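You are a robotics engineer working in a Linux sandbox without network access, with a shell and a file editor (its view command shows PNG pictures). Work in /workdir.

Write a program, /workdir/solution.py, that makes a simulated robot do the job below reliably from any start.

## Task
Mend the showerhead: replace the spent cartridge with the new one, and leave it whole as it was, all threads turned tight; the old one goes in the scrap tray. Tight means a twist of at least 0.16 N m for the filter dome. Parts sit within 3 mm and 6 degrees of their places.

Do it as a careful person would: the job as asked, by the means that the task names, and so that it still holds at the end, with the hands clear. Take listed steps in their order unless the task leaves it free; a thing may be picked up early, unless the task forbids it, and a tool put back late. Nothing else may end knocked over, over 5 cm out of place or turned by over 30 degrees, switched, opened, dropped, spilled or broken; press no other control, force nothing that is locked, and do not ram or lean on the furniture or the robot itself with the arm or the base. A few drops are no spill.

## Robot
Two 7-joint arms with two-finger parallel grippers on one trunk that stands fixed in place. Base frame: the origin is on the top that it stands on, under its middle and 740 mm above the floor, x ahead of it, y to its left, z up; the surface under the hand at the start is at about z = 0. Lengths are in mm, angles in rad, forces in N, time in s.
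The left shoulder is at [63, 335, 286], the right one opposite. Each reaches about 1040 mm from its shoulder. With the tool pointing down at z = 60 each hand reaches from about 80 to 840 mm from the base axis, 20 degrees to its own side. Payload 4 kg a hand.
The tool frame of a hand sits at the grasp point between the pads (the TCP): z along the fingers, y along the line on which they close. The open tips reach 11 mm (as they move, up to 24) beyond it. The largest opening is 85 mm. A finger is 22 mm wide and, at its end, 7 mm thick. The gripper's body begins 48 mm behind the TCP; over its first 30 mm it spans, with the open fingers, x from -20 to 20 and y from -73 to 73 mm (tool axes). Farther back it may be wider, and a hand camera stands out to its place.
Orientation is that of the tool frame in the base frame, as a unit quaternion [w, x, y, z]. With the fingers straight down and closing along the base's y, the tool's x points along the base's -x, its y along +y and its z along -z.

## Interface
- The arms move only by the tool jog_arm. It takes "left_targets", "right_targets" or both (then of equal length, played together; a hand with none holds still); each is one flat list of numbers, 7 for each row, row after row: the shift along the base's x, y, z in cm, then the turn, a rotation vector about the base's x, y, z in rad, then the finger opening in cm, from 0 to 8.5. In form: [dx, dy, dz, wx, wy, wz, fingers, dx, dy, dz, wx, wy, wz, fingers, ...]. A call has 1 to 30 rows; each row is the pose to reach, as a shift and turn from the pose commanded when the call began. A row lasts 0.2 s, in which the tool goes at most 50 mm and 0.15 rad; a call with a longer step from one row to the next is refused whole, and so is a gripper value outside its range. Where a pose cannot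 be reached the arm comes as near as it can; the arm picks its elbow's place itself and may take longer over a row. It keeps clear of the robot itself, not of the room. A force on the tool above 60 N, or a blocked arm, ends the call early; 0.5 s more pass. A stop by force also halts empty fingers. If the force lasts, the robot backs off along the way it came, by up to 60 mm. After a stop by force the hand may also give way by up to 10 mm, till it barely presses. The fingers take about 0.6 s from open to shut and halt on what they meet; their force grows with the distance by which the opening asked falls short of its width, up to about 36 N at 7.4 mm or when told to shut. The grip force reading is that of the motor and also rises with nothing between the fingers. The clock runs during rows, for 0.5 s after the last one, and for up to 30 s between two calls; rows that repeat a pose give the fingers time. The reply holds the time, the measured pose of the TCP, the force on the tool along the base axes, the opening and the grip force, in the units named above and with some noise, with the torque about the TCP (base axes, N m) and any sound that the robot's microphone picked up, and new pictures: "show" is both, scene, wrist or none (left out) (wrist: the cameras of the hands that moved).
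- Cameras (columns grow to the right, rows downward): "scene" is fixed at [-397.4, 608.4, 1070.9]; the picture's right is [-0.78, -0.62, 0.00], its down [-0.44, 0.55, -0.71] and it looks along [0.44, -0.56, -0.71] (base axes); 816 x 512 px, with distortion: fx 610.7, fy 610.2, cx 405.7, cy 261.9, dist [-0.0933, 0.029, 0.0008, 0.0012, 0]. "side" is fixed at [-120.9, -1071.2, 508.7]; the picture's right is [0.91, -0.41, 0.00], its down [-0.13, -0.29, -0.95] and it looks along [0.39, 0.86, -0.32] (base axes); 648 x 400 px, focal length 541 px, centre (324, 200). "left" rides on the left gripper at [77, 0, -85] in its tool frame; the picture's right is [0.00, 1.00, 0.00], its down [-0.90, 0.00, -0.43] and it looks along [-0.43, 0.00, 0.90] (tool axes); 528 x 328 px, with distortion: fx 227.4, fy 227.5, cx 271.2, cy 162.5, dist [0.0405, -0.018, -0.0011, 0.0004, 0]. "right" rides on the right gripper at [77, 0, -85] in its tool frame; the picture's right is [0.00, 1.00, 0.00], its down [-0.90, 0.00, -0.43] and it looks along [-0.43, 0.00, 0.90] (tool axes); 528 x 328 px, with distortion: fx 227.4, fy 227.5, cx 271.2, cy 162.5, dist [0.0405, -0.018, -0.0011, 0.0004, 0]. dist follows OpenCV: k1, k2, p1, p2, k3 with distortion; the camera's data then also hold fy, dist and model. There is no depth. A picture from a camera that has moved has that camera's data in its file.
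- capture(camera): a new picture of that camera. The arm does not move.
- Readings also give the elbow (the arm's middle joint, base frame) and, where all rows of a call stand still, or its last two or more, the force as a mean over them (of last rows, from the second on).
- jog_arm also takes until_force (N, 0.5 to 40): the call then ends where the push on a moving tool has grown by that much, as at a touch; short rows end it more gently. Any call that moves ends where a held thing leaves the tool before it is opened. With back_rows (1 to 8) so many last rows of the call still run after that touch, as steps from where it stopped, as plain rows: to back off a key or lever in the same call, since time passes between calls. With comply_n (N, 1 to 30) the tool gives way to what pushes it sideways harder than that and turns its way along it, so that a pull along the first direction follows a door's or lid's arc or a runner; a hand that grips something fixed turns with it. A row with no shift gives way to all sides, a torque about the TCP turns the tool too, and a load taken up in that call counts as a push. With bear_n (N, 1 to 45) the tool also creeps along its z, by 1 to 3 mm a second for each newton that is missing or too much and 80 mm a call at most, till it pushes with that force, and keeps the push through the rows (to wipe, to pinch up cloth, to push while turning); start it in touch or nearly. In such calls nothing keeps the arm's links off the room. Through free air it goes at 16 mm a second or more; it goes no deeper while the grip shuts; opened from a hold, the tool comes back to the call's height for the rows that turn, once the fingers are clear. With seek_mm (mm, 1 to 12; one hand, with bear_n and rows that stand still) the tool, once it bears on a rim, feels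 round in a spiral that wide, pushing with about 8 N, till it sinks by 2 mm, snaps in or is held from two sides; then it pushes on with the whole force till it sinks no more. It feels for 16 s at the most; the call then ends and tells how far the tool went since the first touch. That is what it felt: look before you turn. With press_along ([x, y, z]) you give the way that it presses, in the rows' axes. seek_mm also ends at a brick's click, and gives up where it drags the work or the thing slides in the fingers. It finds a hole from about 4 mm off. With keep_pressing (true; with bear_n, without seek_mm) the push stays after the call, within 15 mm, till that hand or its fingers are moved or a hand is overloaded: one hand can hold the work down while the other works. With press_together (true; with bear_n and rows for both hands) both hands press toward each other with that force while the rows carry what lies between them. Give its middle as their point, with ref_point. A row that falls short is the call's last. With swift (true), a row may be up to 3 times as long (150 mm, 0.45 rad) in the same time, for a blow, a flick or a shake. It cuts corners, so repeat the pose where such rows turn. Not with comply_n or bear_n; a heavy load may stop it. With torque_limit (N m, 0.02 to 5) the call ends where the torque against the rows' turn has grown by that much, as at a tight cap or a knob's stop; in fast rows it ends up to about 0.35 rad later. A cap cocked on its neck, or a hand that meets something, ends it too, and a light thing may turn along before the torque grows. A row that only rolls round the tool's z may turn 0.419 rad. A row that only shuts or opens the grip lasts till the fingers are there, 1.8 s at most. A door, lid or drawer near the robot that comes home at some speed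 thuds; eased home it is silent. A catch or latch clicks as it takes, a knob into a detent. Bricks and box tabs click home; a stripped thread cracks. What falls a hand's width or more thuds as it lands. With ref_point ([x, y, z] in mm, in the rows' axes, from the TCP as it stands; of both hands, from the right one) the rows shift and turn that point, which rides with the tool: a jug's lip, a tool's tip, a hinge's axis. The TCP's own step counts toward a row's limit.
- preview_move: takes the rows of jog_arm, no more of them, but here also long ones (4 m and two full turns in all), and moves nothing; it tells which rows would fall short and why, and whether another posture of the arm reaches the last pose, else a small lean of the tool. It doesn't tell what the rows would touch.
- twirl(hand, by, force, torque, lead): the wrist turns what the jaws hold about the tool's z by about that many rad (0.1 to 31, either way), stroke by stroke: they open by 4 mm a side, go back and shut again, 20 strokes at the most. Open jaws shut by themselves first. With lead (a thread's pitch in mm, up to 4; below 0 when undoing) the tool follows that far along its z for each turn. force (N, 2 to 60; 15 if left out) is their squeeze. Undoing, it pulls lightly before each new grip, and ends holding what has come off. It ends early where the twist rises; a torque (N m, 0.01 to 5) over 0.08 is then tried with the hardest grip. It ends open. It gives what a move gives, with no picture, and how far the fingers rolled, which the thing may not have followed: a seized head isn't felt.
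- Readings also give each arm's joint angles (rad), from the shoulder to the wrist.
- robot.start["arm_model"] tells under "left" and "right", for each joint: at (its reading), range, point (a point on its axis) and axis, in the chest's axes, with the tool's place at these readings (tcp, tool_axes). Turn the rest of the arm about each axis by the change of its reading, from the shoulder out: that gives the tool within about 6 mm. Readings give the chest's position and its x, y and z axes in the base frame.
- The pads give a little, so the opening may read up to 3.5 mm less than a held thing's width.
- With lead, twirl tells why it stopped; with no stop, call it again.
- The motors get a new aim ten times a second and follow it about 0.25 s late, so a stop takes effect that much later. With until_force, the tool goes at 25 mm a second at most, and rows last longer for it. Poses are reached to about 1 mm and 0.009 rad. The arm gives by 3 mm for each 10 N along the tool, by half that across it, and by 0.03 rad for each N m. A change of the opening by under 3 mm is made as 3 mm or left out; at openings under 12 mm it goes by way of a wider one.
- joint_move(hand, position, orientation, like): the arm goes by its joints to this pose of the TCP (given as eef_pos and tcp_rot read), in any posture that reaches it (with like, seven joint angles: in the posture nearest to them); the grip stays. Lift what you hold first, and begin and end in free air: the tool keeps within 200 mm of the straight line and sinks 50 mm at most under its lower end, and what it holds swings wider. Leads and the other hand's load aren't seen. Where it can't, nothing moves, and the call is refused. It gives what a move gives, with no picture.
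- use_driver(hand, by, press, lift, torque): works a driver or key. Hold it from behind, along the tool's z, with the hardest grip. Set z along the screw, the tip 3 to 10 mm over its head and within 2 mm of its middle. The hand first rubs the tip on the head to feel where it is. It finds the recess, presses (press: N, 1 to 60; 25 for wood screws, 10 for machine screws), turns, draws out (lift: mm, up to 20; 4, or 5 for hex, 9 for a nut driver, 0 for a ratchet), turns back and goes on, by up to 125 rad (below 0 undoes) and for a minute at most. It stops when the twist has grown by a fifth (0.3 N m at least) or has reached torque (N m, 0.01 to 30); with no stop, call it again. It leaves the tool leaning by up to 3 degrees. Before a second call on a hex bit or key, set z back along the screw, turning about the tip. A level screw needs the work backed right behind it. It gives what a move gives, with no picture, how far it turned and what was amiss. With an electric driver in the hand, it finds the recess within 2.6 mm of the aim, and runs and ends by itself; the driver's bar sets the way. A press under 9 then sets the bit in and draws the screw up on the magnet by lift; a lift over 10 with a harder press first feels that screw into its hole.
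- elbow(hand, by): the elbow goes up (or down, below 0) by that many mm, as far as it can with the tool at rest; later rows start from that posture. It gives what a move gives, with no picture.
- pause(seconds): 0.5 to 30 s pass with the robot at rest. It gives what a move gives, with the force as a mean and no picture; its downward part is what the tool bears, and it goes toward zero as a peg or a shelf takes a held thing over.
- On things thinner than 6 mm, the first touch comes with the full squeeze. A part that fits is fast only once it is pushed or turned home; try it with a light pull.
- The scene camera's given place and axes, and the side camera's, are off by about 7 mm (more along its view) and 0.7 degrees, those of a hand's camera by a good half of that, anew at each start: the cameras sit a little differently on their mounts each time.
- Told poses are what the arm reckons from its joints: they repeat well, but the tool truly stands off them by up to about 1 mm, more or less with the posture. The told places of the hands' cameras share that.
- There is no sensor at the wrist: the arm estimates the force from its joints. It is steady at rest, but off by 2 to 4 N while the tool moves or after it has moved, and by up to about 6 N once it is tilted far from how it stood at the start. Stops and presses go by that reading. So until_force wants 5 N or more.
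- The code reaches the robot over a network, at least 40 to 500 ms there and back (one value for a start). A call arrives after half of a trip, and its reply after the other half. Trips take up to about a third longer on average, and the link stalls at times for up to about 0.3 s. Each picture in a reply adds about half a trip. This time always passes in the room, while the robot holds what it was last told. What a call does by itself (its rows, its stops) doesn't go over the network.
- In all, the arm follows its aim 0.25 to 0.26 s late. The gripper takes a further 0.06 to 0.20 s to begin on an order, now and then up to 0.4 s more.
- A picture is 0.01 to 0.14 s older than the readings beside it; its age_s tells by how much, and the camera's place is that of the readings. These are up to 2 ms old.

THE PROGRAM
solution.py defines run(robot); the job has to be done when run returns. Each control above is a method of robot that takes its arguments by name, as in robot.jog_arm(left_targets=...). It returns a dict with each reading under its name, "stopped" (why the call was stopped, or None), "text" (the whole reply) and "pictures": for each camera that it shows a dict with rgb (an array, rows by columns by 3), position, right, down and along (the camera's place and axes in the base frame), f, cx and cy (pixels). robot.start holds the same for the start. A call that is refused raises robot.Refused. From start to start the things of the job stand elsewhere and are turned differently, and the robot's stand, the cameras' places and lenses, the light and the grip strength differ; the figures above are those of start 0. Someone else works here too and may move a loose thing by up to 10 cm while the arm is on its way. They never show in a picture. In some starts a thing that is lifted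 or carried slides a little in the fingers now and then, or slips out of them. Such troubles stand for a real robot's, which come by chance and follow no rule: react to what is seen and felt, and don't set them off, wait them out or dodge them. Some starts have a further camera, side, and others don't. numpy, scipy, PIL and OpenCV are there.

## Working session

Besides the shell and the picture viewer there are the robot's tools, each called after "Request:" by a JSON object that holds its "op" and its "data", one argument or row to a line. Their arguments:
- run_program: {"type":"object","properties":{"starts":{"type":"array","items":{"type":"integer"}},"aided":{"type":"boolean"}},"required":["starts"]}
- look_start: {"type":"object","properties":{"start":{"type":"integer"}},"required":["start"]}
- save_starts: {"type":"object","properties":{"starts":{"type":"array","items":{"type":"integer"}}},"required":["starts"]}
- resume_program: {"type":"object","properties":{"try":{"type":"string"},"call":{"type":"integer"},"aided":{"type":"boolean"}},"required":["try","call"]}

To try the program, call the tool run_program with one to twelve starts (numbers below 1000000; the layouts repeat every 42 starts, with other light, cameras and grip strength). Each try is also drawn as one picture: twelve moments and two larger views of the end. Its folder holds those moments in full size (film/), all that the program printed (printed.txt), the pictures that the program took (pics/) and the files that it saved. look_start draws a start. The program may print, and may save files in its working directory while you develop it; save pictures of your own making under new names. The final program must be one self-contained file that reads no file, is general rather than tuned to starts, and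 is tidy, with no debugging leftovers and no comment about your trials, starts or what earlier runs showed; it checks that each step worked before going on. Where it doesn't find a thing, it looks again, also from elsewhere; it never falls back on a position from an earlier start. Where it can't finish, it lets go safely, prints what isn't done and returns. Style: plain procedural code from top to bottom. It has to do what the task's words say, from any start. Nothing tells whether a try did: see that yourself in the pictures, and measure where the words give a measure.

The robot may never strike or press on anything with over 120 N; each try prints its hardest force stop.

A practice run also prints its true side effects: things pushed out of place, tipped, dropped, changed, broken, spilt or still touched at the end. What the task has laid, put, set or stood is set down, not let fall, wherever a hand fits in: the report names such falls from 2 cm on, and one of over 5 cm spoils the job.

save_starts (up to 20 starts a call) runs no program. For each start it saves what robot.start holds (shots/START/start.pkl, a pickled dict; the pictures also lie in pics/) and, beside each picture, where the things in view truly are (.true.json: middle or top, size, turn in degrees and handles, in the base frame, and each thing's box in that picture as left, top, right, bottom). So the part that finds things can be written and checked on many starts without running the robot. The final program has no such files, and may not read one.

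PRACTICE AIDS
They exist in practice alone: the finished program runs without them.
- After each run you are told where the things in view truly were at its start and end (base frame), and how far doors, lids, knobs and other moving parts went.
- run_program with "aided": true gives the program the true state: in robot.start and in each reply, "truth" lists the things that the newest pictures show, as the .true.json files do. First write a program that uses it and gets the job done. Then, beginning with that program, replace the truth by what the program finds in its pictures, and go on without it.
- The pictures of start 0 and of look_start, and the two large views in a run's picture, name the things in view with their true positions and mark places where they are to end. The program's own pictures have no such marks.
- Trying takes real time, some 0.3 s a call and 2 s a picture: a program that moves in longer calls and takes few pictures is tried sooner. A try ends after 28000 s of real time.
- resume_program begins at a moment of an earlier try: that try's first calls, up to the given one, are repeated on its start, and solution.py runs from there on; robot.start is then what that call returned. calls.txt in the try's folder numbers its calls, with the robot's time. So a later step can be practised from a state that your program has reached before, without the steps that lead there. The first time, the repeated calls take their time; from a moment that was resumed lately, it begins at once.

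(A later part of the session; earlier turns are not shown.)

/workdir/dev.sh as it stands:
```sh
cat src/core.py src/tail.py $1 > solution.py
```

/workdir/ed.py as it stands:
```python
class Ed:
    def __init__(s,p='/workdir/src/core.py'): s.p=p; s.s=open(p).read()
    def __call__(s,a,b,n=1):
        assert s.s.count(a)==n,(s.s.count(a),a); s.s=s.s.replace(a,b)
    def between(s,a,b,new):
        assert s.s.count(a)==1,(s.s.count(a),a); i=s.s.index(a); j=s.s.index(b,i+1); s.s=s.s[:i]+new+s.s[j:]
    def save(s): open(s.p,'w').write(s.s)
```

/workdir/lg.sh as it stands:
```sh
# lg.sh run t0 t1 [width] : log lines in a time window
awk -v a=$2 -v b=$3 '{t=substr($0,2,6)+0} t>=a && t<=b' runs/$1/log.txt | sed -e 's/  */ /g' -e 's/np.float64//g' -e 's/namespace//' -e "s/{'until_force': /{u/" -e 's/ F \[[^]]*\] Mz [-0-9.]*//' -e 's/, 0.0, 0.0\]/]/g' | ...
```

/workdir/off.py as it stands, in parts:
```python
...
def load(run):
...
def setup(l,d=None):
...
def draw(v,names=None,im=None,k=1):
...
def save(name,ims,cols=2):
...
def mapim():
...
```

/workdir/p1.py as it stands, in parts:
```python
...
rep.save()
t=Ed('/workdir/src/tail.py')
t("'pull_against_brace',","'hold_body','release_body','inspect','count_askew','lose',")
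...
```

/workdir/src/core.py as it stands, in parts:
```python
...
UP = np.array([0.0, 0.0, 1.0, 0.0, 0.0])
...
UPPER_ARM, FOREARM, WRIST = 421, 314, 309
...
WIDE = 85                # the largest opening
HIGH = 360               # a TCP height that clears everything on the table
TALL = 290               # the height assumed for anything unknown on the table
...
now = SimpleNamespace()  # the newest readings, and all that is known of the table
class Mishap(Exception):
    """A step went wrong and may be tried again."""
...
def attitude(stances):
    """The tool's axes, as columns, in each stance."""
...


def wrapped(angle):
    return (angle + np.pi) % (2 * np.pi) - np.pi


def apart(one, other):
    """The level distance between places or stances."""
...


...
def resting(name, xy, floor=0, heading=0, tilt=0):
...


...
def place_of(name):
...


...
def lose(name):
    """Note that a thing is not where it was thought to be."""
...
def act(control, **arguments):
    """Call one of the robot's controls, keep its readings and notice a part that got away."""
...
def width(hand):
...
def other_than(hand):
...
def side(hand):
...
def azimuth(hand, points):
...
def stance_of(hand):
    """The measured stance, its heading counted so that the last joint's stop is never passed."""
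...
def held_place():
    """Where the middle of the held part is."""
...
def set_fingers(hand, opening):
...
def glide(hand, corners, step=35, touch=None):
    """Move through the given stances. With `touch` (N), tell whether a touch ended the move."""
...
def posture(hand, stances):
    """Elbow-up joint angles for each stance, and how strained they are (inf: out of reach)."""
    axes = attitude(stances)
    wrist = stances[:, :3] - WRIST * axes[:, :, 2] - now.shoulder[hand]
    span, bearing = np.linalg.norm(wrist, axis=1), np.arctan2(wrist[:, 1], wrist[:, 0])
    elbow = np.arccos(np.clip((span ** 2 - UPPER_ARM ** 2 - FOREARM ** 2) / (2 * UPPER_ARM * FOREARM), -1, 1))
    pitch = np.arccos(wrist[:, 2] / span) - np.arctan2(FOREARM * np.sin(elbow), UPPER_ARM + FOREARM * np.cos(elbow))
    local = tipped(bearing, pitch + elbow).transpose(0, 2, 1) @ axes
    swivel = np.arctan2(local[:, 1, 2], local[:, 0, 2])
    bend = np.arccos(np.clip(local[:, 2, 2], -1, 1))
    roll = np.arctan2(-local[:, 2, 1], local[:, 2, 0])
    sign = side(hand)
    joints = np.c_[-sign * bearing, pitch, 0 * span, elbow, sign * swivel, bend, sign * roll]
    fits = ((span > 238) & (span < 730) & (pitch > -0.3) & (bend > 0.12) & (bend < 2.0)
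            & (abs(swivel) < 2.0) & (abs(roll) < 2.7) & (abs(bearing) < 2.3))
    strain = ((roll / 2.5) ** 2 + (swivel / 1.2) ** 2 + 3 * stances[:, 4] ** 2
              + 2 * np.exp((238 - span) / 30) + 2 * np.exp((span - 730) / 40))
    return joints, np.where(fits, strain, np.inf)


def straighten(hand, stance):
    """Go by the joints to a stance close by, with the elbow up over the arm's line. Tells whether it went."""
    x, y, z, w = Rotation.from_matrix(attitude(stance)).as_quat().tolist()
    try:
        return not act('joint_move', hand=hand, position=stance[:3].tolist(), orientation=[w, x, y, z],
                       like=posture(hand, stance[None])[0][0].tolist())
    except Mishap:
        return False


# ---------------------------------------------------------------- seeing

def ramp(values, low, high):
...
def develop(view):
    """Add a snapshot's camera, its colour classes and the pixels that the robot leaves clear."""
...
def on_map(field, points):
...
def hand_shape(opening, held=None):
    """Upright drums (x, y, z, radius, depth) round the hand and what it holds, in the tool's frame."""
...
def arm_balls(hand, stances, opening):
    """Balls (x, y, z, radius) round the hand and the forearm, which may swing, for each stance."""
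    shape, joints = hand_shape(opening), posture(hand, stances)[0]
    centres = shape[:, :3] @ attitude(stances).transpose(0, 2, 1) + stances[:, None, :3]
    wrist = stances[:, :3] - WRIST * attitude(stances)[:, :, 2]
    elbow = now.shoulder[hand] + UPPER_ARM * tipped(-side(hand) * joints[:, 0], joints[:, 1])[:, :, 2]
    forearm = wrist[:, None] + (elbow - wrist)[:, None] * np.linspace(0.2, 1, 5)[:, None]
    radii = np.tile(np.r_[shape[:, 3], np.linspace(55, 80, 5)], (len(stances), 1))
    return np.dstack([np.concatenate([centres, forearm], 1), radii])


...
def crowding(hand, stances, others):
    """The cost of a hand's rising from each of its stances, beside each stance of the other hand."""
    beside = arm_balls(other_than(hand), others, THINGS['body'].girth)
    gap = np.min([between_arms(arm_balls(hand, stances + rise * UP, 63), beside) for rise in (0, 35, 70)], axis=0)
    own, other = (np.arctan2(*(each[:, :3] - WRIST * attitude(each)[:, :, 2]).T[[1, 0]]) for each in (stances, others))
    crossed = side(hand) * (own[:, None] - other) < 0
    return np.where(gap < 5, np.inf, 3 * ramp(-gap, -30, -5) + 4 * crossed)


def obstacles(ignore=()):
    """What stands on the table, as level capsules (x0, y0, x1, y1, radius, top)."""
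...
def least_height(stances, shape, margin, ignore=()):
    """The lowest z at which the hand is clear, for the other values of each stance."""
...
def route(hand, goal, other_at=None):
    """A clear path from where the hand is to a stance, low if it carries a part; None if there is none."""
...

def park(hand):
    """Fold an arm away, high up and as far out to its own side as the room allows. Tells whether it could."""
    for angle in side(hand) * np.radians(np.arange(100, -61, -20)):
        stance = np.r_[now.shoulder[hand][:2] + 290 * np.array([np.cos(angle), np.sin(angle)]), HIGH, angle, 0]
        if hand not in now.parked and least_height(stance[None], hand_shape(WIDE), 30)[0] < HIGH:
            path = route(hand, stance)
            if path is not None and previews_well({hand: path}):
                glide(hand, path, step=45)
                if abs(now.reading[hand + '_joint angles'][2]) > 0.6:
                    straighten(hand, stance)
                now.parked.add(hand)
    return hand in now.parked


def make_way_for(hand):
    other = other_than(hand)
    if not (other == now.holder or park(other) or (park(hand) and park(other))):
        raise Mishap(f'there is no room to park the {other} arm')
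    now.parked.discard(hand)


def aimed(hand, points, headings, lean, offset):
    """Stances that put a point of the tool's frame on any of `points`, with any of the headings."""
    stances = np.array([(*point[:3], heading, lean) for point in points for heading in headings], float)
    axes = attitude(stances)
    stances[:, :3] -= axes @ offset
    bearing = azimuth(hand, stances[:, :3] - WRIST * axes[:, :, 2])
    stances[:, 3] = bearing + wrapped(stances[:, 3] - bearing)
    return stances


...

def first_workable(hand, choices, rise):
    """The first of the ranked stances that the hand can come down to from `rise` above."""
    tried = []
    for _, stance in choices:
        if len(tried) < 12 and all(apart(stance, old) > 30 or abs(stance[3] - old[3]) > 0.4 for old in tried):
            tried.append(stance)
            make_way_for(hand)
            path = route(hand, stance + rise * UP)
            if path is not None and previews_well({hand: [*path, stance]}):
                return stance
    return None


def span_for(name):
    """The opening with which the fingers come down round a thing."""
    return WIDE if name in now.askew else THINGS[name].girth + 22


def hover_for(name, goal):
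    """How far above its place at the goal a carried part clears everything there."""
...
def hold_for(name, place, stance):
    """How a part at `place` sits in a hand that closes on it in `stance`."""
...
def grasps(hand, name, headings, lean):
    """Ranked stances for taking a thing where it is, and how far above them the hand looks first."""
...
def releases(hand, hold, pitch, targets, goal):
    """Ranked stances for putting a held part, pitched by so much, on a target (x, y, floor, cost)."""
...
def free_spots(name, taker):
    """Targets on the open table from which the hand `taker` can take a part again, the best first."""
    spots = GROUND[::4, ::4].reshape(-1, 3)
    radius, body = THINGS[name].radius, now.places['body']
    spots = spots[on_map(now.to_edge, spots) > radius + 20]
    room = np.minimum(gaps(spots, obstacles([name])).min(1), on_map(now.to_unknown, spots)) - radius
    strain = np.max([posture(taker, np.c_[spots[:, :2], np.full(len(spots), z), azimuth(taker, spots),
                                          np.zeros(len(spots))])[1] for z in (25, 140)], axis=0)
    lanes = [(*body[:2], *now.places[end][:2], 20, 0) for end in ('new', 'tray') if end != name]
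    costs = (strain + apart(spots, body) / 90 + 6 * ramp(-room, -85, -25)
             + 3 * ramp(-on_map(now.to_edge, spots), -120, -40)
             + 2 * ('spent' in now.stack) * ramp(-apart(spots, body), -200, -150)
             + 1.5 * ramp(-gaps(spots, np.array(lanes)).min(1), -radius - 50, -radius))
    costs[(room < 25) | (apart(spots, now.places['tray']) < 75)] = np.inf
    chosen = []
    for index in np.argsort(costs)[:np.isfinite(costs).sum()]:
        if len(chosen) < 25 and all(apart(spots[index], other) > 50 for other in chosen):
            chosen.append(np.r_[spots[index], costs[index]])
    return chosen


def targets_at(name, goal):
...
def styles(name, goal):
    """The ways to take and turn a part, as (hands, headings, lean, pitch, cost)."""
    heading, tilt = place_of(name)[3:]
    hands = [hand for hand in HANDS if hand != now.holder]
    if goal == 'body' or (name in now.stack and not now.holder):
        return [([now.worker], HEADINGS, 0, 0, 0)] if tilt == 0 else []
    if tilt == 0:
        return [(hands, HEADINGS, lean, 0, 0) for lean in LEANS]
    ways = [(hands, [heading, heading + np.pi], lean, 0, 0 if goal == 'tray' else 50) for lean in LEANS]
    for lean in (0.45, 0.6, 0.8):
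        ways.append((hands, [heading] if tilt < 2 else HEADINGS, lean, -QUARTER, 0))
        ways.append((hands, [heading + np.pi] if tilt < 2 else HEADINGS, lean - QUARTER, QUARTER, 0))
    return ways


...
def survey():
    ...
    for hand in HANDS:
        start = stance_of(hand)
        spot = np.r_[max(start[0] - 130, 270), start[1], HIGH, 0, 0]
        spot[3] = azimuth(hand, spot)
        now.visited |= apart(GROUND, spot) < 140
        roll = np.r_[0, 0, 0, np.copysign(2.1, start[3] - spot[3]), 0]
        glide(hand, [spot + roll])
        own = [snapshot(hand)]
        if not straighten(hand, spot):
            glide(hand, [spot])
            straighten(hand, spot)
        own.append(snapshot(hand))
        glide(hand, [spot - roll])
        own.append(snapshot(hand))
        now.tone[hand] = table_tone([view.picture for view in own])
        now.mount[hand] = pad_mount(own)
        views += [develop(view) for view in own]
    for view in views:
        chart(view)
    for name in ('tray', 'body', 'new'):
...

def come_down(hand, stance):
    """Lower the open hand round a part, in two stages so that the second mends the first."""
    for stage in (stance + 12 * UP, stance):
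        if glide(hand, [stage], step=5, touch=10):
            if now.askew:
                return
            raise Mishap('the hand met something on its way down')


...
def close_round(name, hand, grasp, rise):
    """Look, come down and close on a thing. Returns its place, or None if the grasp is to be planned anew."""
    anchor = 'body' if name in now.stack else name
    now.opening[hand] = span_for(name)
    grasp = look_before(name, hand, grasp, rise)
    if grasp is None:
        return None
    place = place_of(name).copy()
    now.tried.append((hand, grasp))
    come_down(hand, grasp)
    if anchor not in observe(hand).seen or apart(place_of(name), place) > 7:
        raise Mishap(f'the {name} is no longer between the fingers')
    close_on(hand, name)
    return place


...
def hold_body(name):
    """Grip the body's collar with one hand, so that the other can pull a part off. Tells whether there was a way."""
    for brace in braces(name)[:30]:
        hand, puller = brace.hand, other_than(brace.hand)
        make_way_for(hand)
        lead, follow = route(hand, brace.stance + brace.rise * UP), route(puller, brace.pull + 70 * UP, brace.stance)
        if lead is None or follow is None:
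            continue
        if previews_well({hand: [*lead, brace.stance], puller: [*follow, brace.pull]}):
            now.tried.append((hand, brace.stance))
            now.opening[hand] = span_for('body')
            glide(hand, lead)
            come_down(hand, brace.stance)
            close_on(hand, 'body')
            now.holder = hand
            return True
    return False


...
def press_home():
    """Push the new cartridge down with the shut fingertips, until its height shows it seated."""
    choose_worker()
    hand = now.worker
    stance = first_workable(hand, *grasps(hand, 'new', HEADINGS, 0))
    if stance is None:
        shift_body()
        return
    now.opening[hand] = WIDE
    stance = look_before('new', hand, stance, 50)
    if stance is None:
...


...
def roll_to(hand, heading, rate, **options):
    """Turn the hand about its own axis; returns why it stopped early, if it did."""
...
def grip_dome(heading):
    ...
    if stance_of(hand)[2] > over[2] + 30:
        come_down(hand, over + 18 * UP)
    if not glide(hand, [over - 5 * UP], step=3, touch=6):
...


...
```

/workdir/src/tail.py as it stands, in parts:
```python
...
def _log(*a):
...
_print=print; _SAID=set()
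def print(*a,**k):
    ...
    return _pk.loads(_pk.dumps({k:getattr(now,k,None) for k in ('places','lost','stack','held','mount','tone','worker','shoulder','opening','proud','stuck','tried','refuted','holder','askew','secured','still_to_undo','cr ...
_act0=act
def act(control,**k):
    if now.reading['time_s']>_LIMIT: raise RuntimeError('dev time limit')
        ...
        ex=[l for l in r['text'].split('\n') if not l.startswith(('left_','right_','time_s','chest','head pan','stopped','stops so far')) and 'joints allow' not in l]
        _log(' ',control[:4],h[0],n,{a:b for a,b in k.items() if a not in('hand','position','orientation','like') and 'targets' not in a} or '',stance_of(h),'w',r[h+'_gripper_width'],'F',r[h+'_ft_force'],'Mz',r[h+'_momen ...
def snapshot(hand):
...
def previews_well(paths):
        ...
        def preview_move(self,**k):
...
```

```bash
cd /workdir && cat > t19.py <<'E'
from off import *
d=load('026_start79')
l=d['log'][33]; v=setup(l,d); C.stance_of=lambda h:np.zeros(5)
print(now.worker,now.stack,now.askew,now.proud,now.places,now.lost)
print(C.styles('spent','table'))
t,r=C.grasps(now.worker,'spent',C.HEADINGS,0); print(len(t),r)
for g in ('tray','table'):
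    tg=C.targets_at('spent',g); print(len(tg))
    if t: print(len(C.releases(now.worker,C.hold_for('spent',C.place_of('spent'),t[0][1]),0,tg,g)))
ims=[]
for i in (27,28,33,34):
    v=setup(d['log'][i],d); C.develop(v); ims.append(draw(v))
m=mapim(); cv2.imwrite('v/b.png',m[...,::-1])
save('a',ims,2)
E
python3 t19.py; ./lg.sh 026_start79 514 600 150 | grep -v 'OBS\|release_body\|recover'
```

```text
left ['spent'] {'spent'} {'spent': 11.333333333333334} {'tray': array([110.25, 174.75,  15.  ,  -1.57,   0.  ]), 'body': array([ 179.44, -217.92,   31.  ,    0.  ,    0.  ]), 'new': array([209.47, -47.3 ,  33.  ,   0.  ,   0.  ]), 'dome': array([  15.9 , -168.96,   41.5 ,    0.  ,    0.  ]), 'cap': array([ 218.76, -350.02,    7.  ,    0.  ,    0.  ]), 'spent': array([ 241.65, -237.29,   33.  ,    0.  ,    0.  ])} set()
[(['left'], array([-3.14, -2.88, -2.62, -2.36, -2.09, -1.83, -1.57, -1.31, -1.05, -0.79, -0.52, -0.26,  0.  ,  0.26,  0.52,  0.79,  1.05,  1.31,  1.57,  1.83,  2.09,  2.36,  2.62,  2.88]), 0, 0, 0)]
21 45
3
0
25
0
[ 514.5] jog_ r 6 {u6} [ 371.1 -329.3 109.7 0. -0. ] w 46.1 stopped in row 3 (right hand): the force on the tool changed by as muc
[ 514.5] PRINT the body came up with the spent
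[ 516.6] paus r 0 {'seconds': 1.5} [ 371.1 -329.3 109.7 0. -0. ] w 46.1 
[ 518.0] jog_ r 3 [ 371.1 -329.4 109.7 0.01 -0. ] w 66.9 
[ 519.3] jog_ r 3 [ 370.7 -329.5 199.9 0.01 -0.01] w 66.9 
[ 519.3] > inspect
[ 520.8] jog_ r 1 [ 370.8 -329.5 209.9 -0. 0. ] w 84.8 
[ 520.8] < shows_seated True 0.1s
[ 520.8] < inspect None 0.3s
[ 520.8] > hold_body spent
[ 524.2] jog_ r 10 [ 376.7 -345.5 126.9 -0.78 0.85] w 78.1 
[ 527.4] jog_ r 13 {u10} [ 377.1 -345.3 63.6 -0.78 0.85] w 78.1 
[ 528.6] jog_ r 3 {u10} [ 377.1 -345.2 51.6 -0.79 0.85] w 78.1 
[ 530.7] jog_ r 3 [ 376.7 -345.6 52.1 -0.79 0.85] w 54.4 
[ 530.7] < hold_body True 0.3s
[ 530.7] > plan_move spent tray
[ 530.7] < plan_move None 0.2s
[ 530.7] > plan_move spent table
[ 530.7] preview failed {'left': [258.11, -482.93, 62.01, -1.31, -0.55]} left hand would fall short: row 26 (row 26: the arm would meet the other arm;
[ 530.7] < plan_move (hand='left', grasp=array([ 366.3 , -334.69, 89.51, -0.79, -0.55]), rise=45, pitch=0, goal='table') 1.2s
[ 530.7] > take spent
[ 538.1] jog_ l 20 [ 261.2 -245.6 294.2 -0.56 -0.39] w 62.7 
[ 540.2] jog_ l 7 [ 366. -334.7 134.6 -0.78 -0.55] w 62.7 
[ 540.2] < shows_seated True 0.1s
[ 542.5] jog_ l 7 {u10} [ 366.6 -334.6 101.2 -0.78 -0.56] w 62.7 
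[ 543.9] jog_ l 3 {u10} [ 365.7 -334.4 89.8 -0.78 -0.55] w 62.7 
[ 545.7] jog_ l 3 [ 366.2 -334.7 91.7 -0.78 -0.55] w 40.8 
[ 549.8] jog_ l 17 [ 366.4 -334.1 154.5 -0.78 -0.55] w 40.8 
[ 549.8] < take True 0.5s
[ 549.8] > set_down table
[ 553.0] jog_ l 11 [ 283.6 -463.7 93.2 -2.1 -0.55] w 40.8 
[ 555.0] > lose spent
[ 555.0] < lose None 0.0s
[ 555.0] jog_ l 20 {u6} [ 282.5 -463.8 73.9 -2.1 -0.55] w 32.0 stopped in row 7 (left hand): the held thing left the tool; the comman
[ 555.0] PRINT the spent slipped out of the fingers
[ 557.2] paus r 0 {'seconds': 1.5} [ 376.6 -345.3 52.1 -0.79 0.85] w 54.1 
[ 558.6] jog_ l 3 [ 283. -463.6 73.8 -2.1 -0.55] w 52.0 
[ 558.6] preview failed {'left': [283.0, -463.6, 200.0, -2.1, -0.55]} left hand would fall short: row 27, 28, 29, 30 (row 27: joint 4 at its end (1 is
[ 560.8] jog_ l 4 [ 281.6 -462. 184.9 -2.1 -0.56] w 52.0 
[ 562.4] jog_ r 3 [ 376.6 -345.3 52. -0.79 0.85] w 78.1 
[ 568.8] jog_ l 20 [351.2 326.8 360.5 -0.01 0. ] w 52.0 
[ 570.3] jog_ r 4 [ 376.3 -344.9 170.7 -0.79 0.84] w 78.1 
[ 570.3] > search spent
[ 572.5] jog_ r 7 [ 278. -470.9 209. -0.78 0. ] w 84.8 
[ 572.5] < search None 0.2s
[ 572.5] > inspect
[ 574.7] jog_ r 5 [ 372.3 -335.7 210.1 -0.52 0. ] w 84.8 
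[ 574.7] < inspect None 0.2s
[ 574.7] > plan_move spent tray
[ 574.7] < plan_move (hand='right', grasp=array([ 249.4 , -516. , 34.5 , -2.15, 0. ]), rise=45, pitch=0, goal='tray') 0.3s
[ 574.7] > take spent
[ 578.8] jog_ r 13 [ 248.6 -515.9 79.2 -2.15 -0. ] w 62.7 
[ 581.1] jog_ r 7 {u10} [ 251.1 -512.8 47. -2.15 -0. ] w 62.7 
[ 582.4] jog_ r 3 {u10} [ 249.6 -513.5 34.5 -2.15 0. ] w 62.7 
[ 584.7] jog_ r 3 [ 249.9 -513.5 34.5 -2.15 0. ] w 40.3 
[ 585.9] jog_ r 3 [ 249.4 -512.7 64.3 -2.15 0. ] w 40.3 
[ 585.9] < take True 0.3s
[ 585.9] > set_down tray
[ 585.9] preview failed {'right': [110.53, 175.23, 39.0, 1.05, 0.0]} right hand would fall short: row 28, 29, 30 (row 28: the arm would meet the robot
[ 589.1] > lose spent
[ 589.1] < lose None 0.0s
[ 589.1] jog_ r 20 [ 265.9 -405.9 73.9 -1.55 -0. ] w 32.3 stopped in row 5 (right hand): the held thing left the tool; the comma
[ 589.1] PRINT the spent slipped out of the fingers
[ 591.2] paus r 0 {'seconds': 1.5} [ 266. -405.9 73.9 -1.55 -0. ] w 32.3 
[ 592.6] jog_ r 3 [ 265.9 -405.9 73.9 -1.55 -0. ] w 52.5 
[ 594.1] jog_ r 4 [ 266.1 -406.4 200.9 -1.55 -0. ] w 52.5 
[ 594.1] > search spent
[ 596.0] jog_ r 6 [ 266.2 -405. 209.2 -0.78 -0. ] w 85.1 
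[ 596.0] < search None 0.2s
[ 596.0] > inspect
[ 598.5] jog_ r 6 [ 372.1 -336.6 210.1 -0.01 0.01] w 85.1 
[ 598.5] < inspect None 0.2s
[ 598.5] > plan_move spent tray
[ 598.5] < plan_move (hand='right', grasp=array([ 255.26, -468.21, 33.87, -1.94, 0.3 ]), rise=45, pitch=0, goal='tray') 0.3s
[ 598.5] > take spent
```

View /workdir/v/a.png

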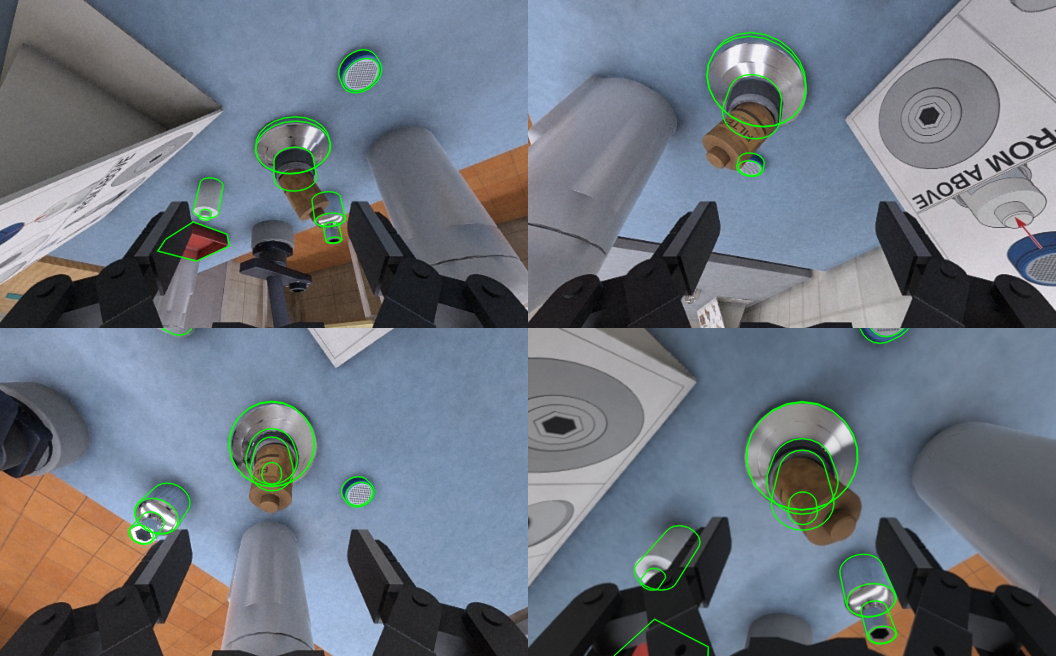

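View /workdir/v/b.png

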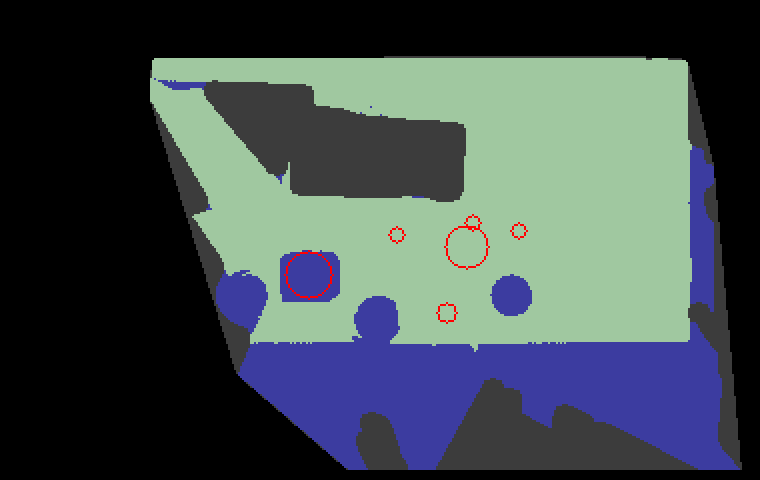

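```bash
cd /workdir && cat > t19.py <<'E'
from off import *
d=load('026_start79')
l=d['log'][33]; v=setup(l,d); C.stance_of=lambda h:np.zeros(5)
t,r=C.grasps(now.worker,'spent',C.HEADINGS,0)
print(C.place_of('spent'),t[0])
h=C.hold_for('spent',C.place_of('spent'),t[0][1]); print(h.middle,h.tilt,h.lean,h.rims[[0,24]])
tg=C.targets_at('spent','table'); print(tg[:2])
mid=[C.resting('spent',x,x[2]+.5) for x in tg]
st=C.aimed('left',mid,C.HEADINGS,0,h.middle); print(st[:2])
print(np.isfinite(C.posture('left',st)[1]).sum())
sh=C.hand_shape(57,NS(rims=h.rims,leeway=-1)); print(C.least_height(st,sh,4,['spent'])[:30])
print(C.obstacles(['spent']))
print(C.on_map(now.to_unknown,st[:2]),C.on_map(now.to_wall,st[:2]))
E
python3 t19.py
```

```text
[ 179.44 -217.92   72.33    0.      0.  ] (np.float64(0.2226006475579797), array([ 179.44, -217.92,   97.33,   -0.79,    0.  ]))
[ 0.  0. 25.] 0.0 0.0 [[ 14.5 -14.5  58. ]
 [ 14.5 -14.5  -8. ]]
[array([ 360.  , -330.  ,    0.  ,    2.58]), array([ 360.  , -390.  ,    0.  ,    2.95])]
[[ 360.   -330.     58.5    -3.14    0.  ]
 [ 360.   -330.     58.5    -2.88    0.  ]]
20
[57. 57. 57. 57. 57. 57. 57. 57. 57. 57. 57. 57. 57. 57. 57. 57. 57. 57. 57. 57. 57. 57. 57. 57. 57. 57. 57. 57. 57. 57.]
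[[   0.      0.      0.      0.     54.    100.  ]
 [ -85.      0.     52.      0.     36.    112.  ]
 [   0.      0.   -200.      0.     26.       inf]
 [  59.9   329.8    59.9   329.8    52.       inf]
 [  59.9  -330.2    59.9  -330.2    52.       inf]
 [ 179.44 -217.92  179.44 -217.92   55.     14.  ]
 [ 179.44 -217.92  179.44 -217.92   44.     30.  ]
 [ 179.44 -217.92  179.44 -217.92   28.    105.33]
 [  59.25  245.75  161.25  245.75    4.     30.  ]
 [ 161.25  245.75  161.25  103.75    4.     30.  ]
 [ 161.25  103.75   59.25  103.75    4.     30.  ]
 [  59.25  103.75   59.25  245.75    4.     30.  ]
 [  15.9  -168.96   15.9  -168.96   28.     83.  ]
 [ 209.47  -47.3   209.47  -47.3    20.5    66.  ]
 [ 218.76 -350.02  218.76 -350.02   20.5    14.  ]]
[117. 117.] [297. 297.]
```

```bash
cd /workdir && cat > x_e.py <<'E'

def run(robot):
    global _F
    d=_pk.load(open('/workdir/runs/026_start81/log.pkl','rb'))
    st=d['log'][-1]['state']
    vars(now).update(st); vars(now).update(d['maps']); now.robot=robot; now.reading=robot.start; now.parked={'left'}; now.lost=set()
    def el(tag):
        e=np.array(now.reading['right_elbow']); _print(tag,stance_of('right'),'elbow',e,'wall',round(on_map(now.to_wall,e)),'q',now.reading['right_joint angles'],round(now.reading['time_s'],1))
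    el('start')
    r=robot.preview_move(right_targets=[0,-5,5,0,0,0,8.5]); _print({k:v for k,v in r.items() if k not in('pictures',)}.keys(), r['text'][:400])
    act('elbow',hand='right',by=300); el('elbow'); _print(now.reading['text'][-200:])
    for angle in -np.radians(np.arange(100, -61, -20)):
        stance = np.r_[now.shoulder['right'][:2] + 290 * np.array([np.cos(angle), np.sin(angle)]), HIGH, angle, 0]
        if least_height(stance[None], hand_shape(WIDE), 30)[0] < HIGH:
            path=route('right',stance)
            if path is not None: break
    _print(stance)
    for s in path[8::8]:
        try: glide('right',[s]); el('go')
        except Mishap as t: _print(t); break
E
sh dev.sh x_e.py; cat > t20.py <<'E'
from off import *
d=load('026_start81'); setup(d['log'][-1],d); cv2.imwrite('v/b.png',mapim()[...,::-1])
E
python3 t20.py
```

```text
(no output)
```

Request:
{"op": "resume_program", "data": {
  "try": "026_start81",
  "call": 300
}}

```text
start 81: the program ran to its end; ended at 492 s after 9 calls; force stops 0; side effects: none; picture: runs/027_start81/film.png
truly, at the start (base frame, mm): showerhead body middle [289.0, 190.0, 31.0], turned -118.0 degrees; new cartridge middle [174.0, 136.0, 33.0], turned 137.0 degrees; filter dome middle [289.0, 190.0, 94.0], turned -118.0 degrees; shower scrap top [372.0, 458.0, 4.0], turned -170.0 degrees; leaflet middle [482.0, 76.0, 133.0], turned -134.0 degrees; scrap tray middle [372.0, 458.0, 15.0], turned -170.0 degrees
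truly, at the end (base frame, mm): showerhead body middle [288.0, 193.0, 31.0], turned -118.0 degrees; new cartridge middle [288.0, 194.0, 61.0], turned 141.0 degrees; filter dome middle [288.0, 193.0, 94.0], turned -35.0 degrees; shower scrap top [372.0, 458.0, 4.0], turned -170.0 degrees; leaflet middle [482.0, 76.0, 133.0], turned -134.0 degrees
start [328.2  376.   199.1    1.31  -0.4 ] elbow [317.1 -55.1 474.1] wall 190 q [0.843, 1.122, -1.175, 0.867, 1.112, 1.204, -0.337] 480.4
dict_keys(['stopped', 'text', 'every row is in reach']) every row is in reach
elbow [327.7  376.6  199.7    1.31  -0.4 ] elbow [195.1 -30.9 549.9] wall 296 q [1.162, 0.894, -0.065, 0.888, 0.005, 0.96, 0.115] 483.6
]
right_elbow: [195.1, -30.9, 549.9]
right hand out of reach, approached as far as the arm can: row 1
chest position: [-0.1, 0.0, 285.7]
chest axes: [[1.0, 0.0, 0.0], [0.0, 1.0, 0.0], [0.0, 0.0, 1.0]]
[ 282.05 -143.59  360.      0.7     0.  ]
go [314.4  313.5  246.2    1.13  -0.28] elbow [171.  -57.8 586.8] wall 293 q [1.203, 0.773, 0.002, 0.937, 0.019, 1.148, -0.072] 485.2
go [304.   245.9  284.6    0.99  -0.19] elbow [157.1 -94.9 621.1] wall 278 q [1.203, 0.648, 0.035, 1.028, 0.014, 1.276, -0.192] 486.3
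go [299.5  168.3  298.6    0.93  -0.15] elbow [ 144.  -152.1  658. ] wall 247 q [1.157, 0.485, 0.037, 1.257, 0.009, 1.25, -0.199] 487.5
go [295.3   89.5  313.7    0.88  -0.11] elbow [ 127.  -209.1  682.9] wall 218 q [1.103, 0.335, 0.044, 1.433, 0.009, 1.264, -0.188] 488.8
go [290.1   12.4  329.3    0.82  -0.08] elbow [ 105.  -263.8  698.9] wall 188 q [1.035, 0.188, 0.061, 1.578, 0.003, 1.297, -0.162] 490.1
go [286.4  -66.3  344.7    0.76  -0.04] elbow [  79.  -313.1  705.9] wall 132 q [0.949, 0.058, 0.096, 1.679, -0.005, 1.365, -0.093] 491.2
go [ 282.4  -143.1   360.5     0.69    0.  ] elbow [  49.9 -349.9  706. ] wall 86 q [0.859, -0.054, 0.159, 1.738, 0.005, 1.459, -0.01] 492.4
```

View /workdir/v/b.png

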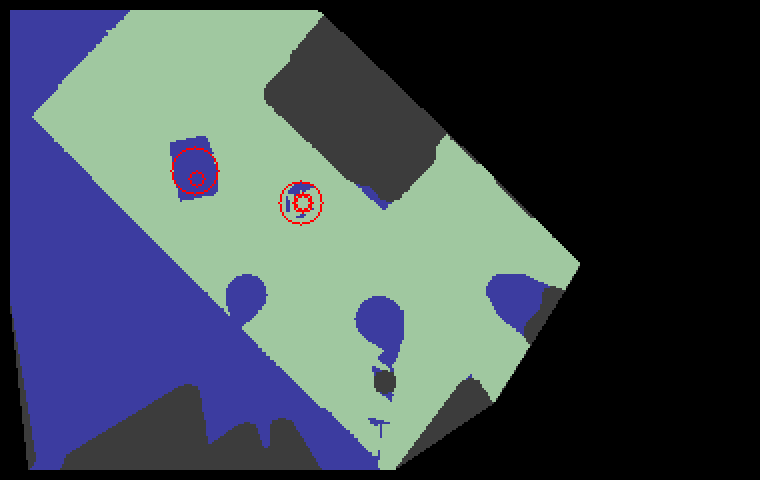

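```bash
cd /workdir && cat > p2.py <<'E'
from ed import Ed
rep=Ed()
rep.between('def straighten(hand','# ---------------------------------------------------------------- seeing','''def mind_elbow(hand):
    """Raise an elbow that has swung out to the side, where it might meet the room."""
    bearing = azimuth(hand, wrists(stance_of(hand)))
    if abs((now.reading[hand + '_elbow'] - now.shoulder[hand]) @ [-np.sin(bearing), np.cos(bearing), 0]) > 60:
        act('elbow', hand=hand, by=300)


''')
rep('''def wrapped(angle):''','''def wrists(stances):
    return stances[..., :3] - WRIST * attitude(stances)[..., 2]


def wrapped(angle):''')
rep('''    wrist = stances[:, :3] - WRIST * axes[:, :, 2] - now.shoulder[hand]
''','''    wrist = wrists(stances) - now.shoulder[hand]
''')
rep('''    wrist = stances[:, :3] - WRIST * attitude(stances)[:, :, 2]
''','''    wrist = wrists(stances)
''')
rep('''    own, other = (np.arctan2(*(each[:, :3] - WRIST * attitude(each)[:, :, 2]).T[[1, 0]]) for each in (stances, others))
''','''    own, other = (np.arctan2(wrist[:, 1], wrist[:, 0]) for wrist in (wrists(stances), wrists(others)))
''')
rep('''    axes = attitude(stances)
    stances[:, :3] -= axes @ offset
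    bearing = azimuth(hand, stances[:, :3] - WRIST * axes[:, :, 2])
''','''    stances[:, :3] -= attitude(stances) @ offset
    bearing = azimuth(hand, wrists(stances))
''')
rep.between('def park(hand):','def aimed(','''def park(hand):
    """Fold an arm away, high up and as far out to its own side as the room allows. Tells whether it could."""
    if hand in now.parked:
        return True
    mind_elbow(hand)
    for angle in side(hand) * np.radians(np.arange(100, -61, -20)):
        stance = np.r_[now.shoulder[hand][:2] + 290 * np.array([np.cos(angle), np.sin(angle)]), HIGH, angle, 0]
        if least_height(stance[None], hand_shape(WIDE), 30)[0] < HIGH:
            path = route(hand, stance)
            if path is not None and previews_well({hand: path}):
                glide(hand, path, step=45)
                mind_elbow(hand)
                now.parked.add(hand)
                return True
    return False


def make_way_for(hand):
    other = other_than(hand)
    if not (other == now.holder or park(other) or (park(hand) and park(other))):
        raise Mishap(f'there is no room to park the {other} arm')
    now.parked.discard(hand)
    mind_elbow(hand)


''')
rep.between('def first_workable(','def span_for(','''def first_workable(hand, choices, rise):
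    """The first of the ranked stances that the hand can come down to from `rise` above.

    A held part is carried over tall things only if no low way leads to any of them.
    """
    tried, high_ways = [], []
    for _, stance in choices:
        if len(tried) < 12 and all(apart(stance, old) > 30 or abs(stance[3] - old[3]) > 0.4 for old in tried):
            tried.append(stance)
            make_way_for(hand)
            path = route(hand, stance + rise * UP)
            if path is not None and previews_well({hand: [*path, stance]}):
                if not now.held or path[:, 2].max() < TALL - 50:
                    return stance
                high_ways.append(stance)
    return high_ways[0] if high_ways else None


''')
rep('''    lanes = [(*body[:2], *now.places[end][:2], 20, 0) for end in ('new', 'tray') if end != name]
''','''    lanes = [(*body[:2], *now.places[end][:2], 20, 0) for end in ('new', 'tray') if end != name]
    ways = np.linspace(place_of(name)[:3], spots, 12)[2:]
''')
rep('''             + 2 * ('spent' in now.stack) * ramp(-apart(spots, body), -200, -150)
''','''             + 4 * ramp(-on_map(now.to_unknown, ways).min(0), -70, -20)
             + 2 * ('spent' in now.stack and name != 'spent') * ramp(-apart(spots, body), -200, -150)
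''')
rep('''if len(chosen) < 25 and all(apart(spots[index], other) > 50 for other in chosen):''','''if len(chosen) < 60 and all(apart(spots[index], other) > 45 for other in chosen):''')
rep('''    if goal == 'body' or (name in now.stack and not now.holder):
''','''    if goal == 'body' or (name in now.stack and name not in now.askew and not now.holder):
''')
rep('''        if not straighten(hand, spot):
            glide(hand, [spot])
            straighten(hand, spot)
''','''        glide(hand, [spot])
        mind_elbow(hand)
''')
rep('''def come_down(hand, stance):
    """Lower the open hand round a part, in two stages so that the second mends the first."""
    for stage in (stance + 12 * UP, stance):
        if glide(hand, [stage], step=5, touch=10):
            if now.askew:
                return
            raise Mishap('the hand met something on its way down')
''','''def come_down(hand, stance, name):
    """Lower the open hand round a thing, in two stages so that the second mends the first."""
    if any(glide(hand, [stage], step=5, touch=10) for stage in (stance + 12 * UP, stance)) and name not in now.askew:
        raise Mishap(f'the hand met something on its way down to the {name}')
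''')
rep('come_down(hand, grasp)','come_down(hand, grasp, name)')
rep('come_down(hand, brace.stance)',"come_down(hand, brace.stance, 'body')")
rep('come_down(hand, over + 18 * UP)',"come_down(hand, over + 18 * UP, 'dome')")
rep('''    hand = now.worker
    roll_to(hand, heading, 0.4)
''','''    hand = now.worker
    mind_elbow(hand)
    roll_to(hand, heading, 0.4)
''')
rep.save()
t=Ed('/workdir/src/tail.py')
t("'Mz',r[h+'_moment'][2],","'Mz',r[h+'_moment'][2],'e',_eo(h),")
t("_act0=act\n","""def _eo(hand):
    b=azimuth(hand,wrists(stance_of(hand))); return round((now.reading[hand+'_elbow']-now.shoulder[hand])@[-np.sin(b),np.cos(b),0])
_act0=act
""")
t.save()
E
python3 p2.py && python3 t19.py | tail -1
cat > x_chaos.py <<'E'

# ---- development probe: drop parts on purpose, to practise the recoveries
_LIMIT=1900
_CH={}
_carry0=carry_over
def carry_over(goal):
    if not _CH:
        seed=int(abs(now.robot.start['left_eef_pos'][0]*10+now.robot.start['right_eef_pos'][1]*10))
        rng=np.random.default_rng(seed+_SALT); _CH['rng']=rng
        _CH['todo']=[_KINDS[i] for i in rng.permutation(len(_KINDS))[:2]]; _log('CHAOS',_CH['todo']); _print('chaos',_CH['todo'])
    rng=_CH['rng']; hand,name=now.held.hand,now.held.name
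    release=_carry0(goal)
    for k in list(_CH['todo']):
        if k[0]==name and k[1]==goal:
            _CH['todo'].remove(k); s=stance_of(hand)
            t=s+np.r_[rng.uniform(-k[3],k[3],2),k[4],0,0]
            for lean in (k[2],-k[2],0):
                t[4]=s[4]+lean
                if least_height(t[None],hand_shape(WIDE),2)[0]<t[2] and previews_well({hand:[t]}): break
            glide(hand,[t]); _log('CHAOS drop',k,t)
            set_fingers(hand,70)
            return release
    return release
_act1=act
def act(control,**k):
    r=_act1(control,**k)
    if now.held and width(now.held.hand)>68 and now.opening[now.held.hand]==70:
        held=now.held; now.places[held.name]=resting(held.name,held_place()); now.held=None; lose(held.name)
        raise Mishap(f'the {held.name} was dropped on purpose')
    return r
_SALT=0
_KINDS=[('dome','table',0.8,0,20),('dome','body',0.35,14,0),('cap','table',1.0,0,30),('cap','body',0.4,10,0),
        ('new','body',0.35,12,0),('spent','table',0.6,0,10),('new','body',0.6,45,0),('cap','body',0.8,40,10),('dome','body',0.7,45,0)]
E
sh dev.sh x_chaos.py
```

```text
[117. 117.] [297. 297.]
```

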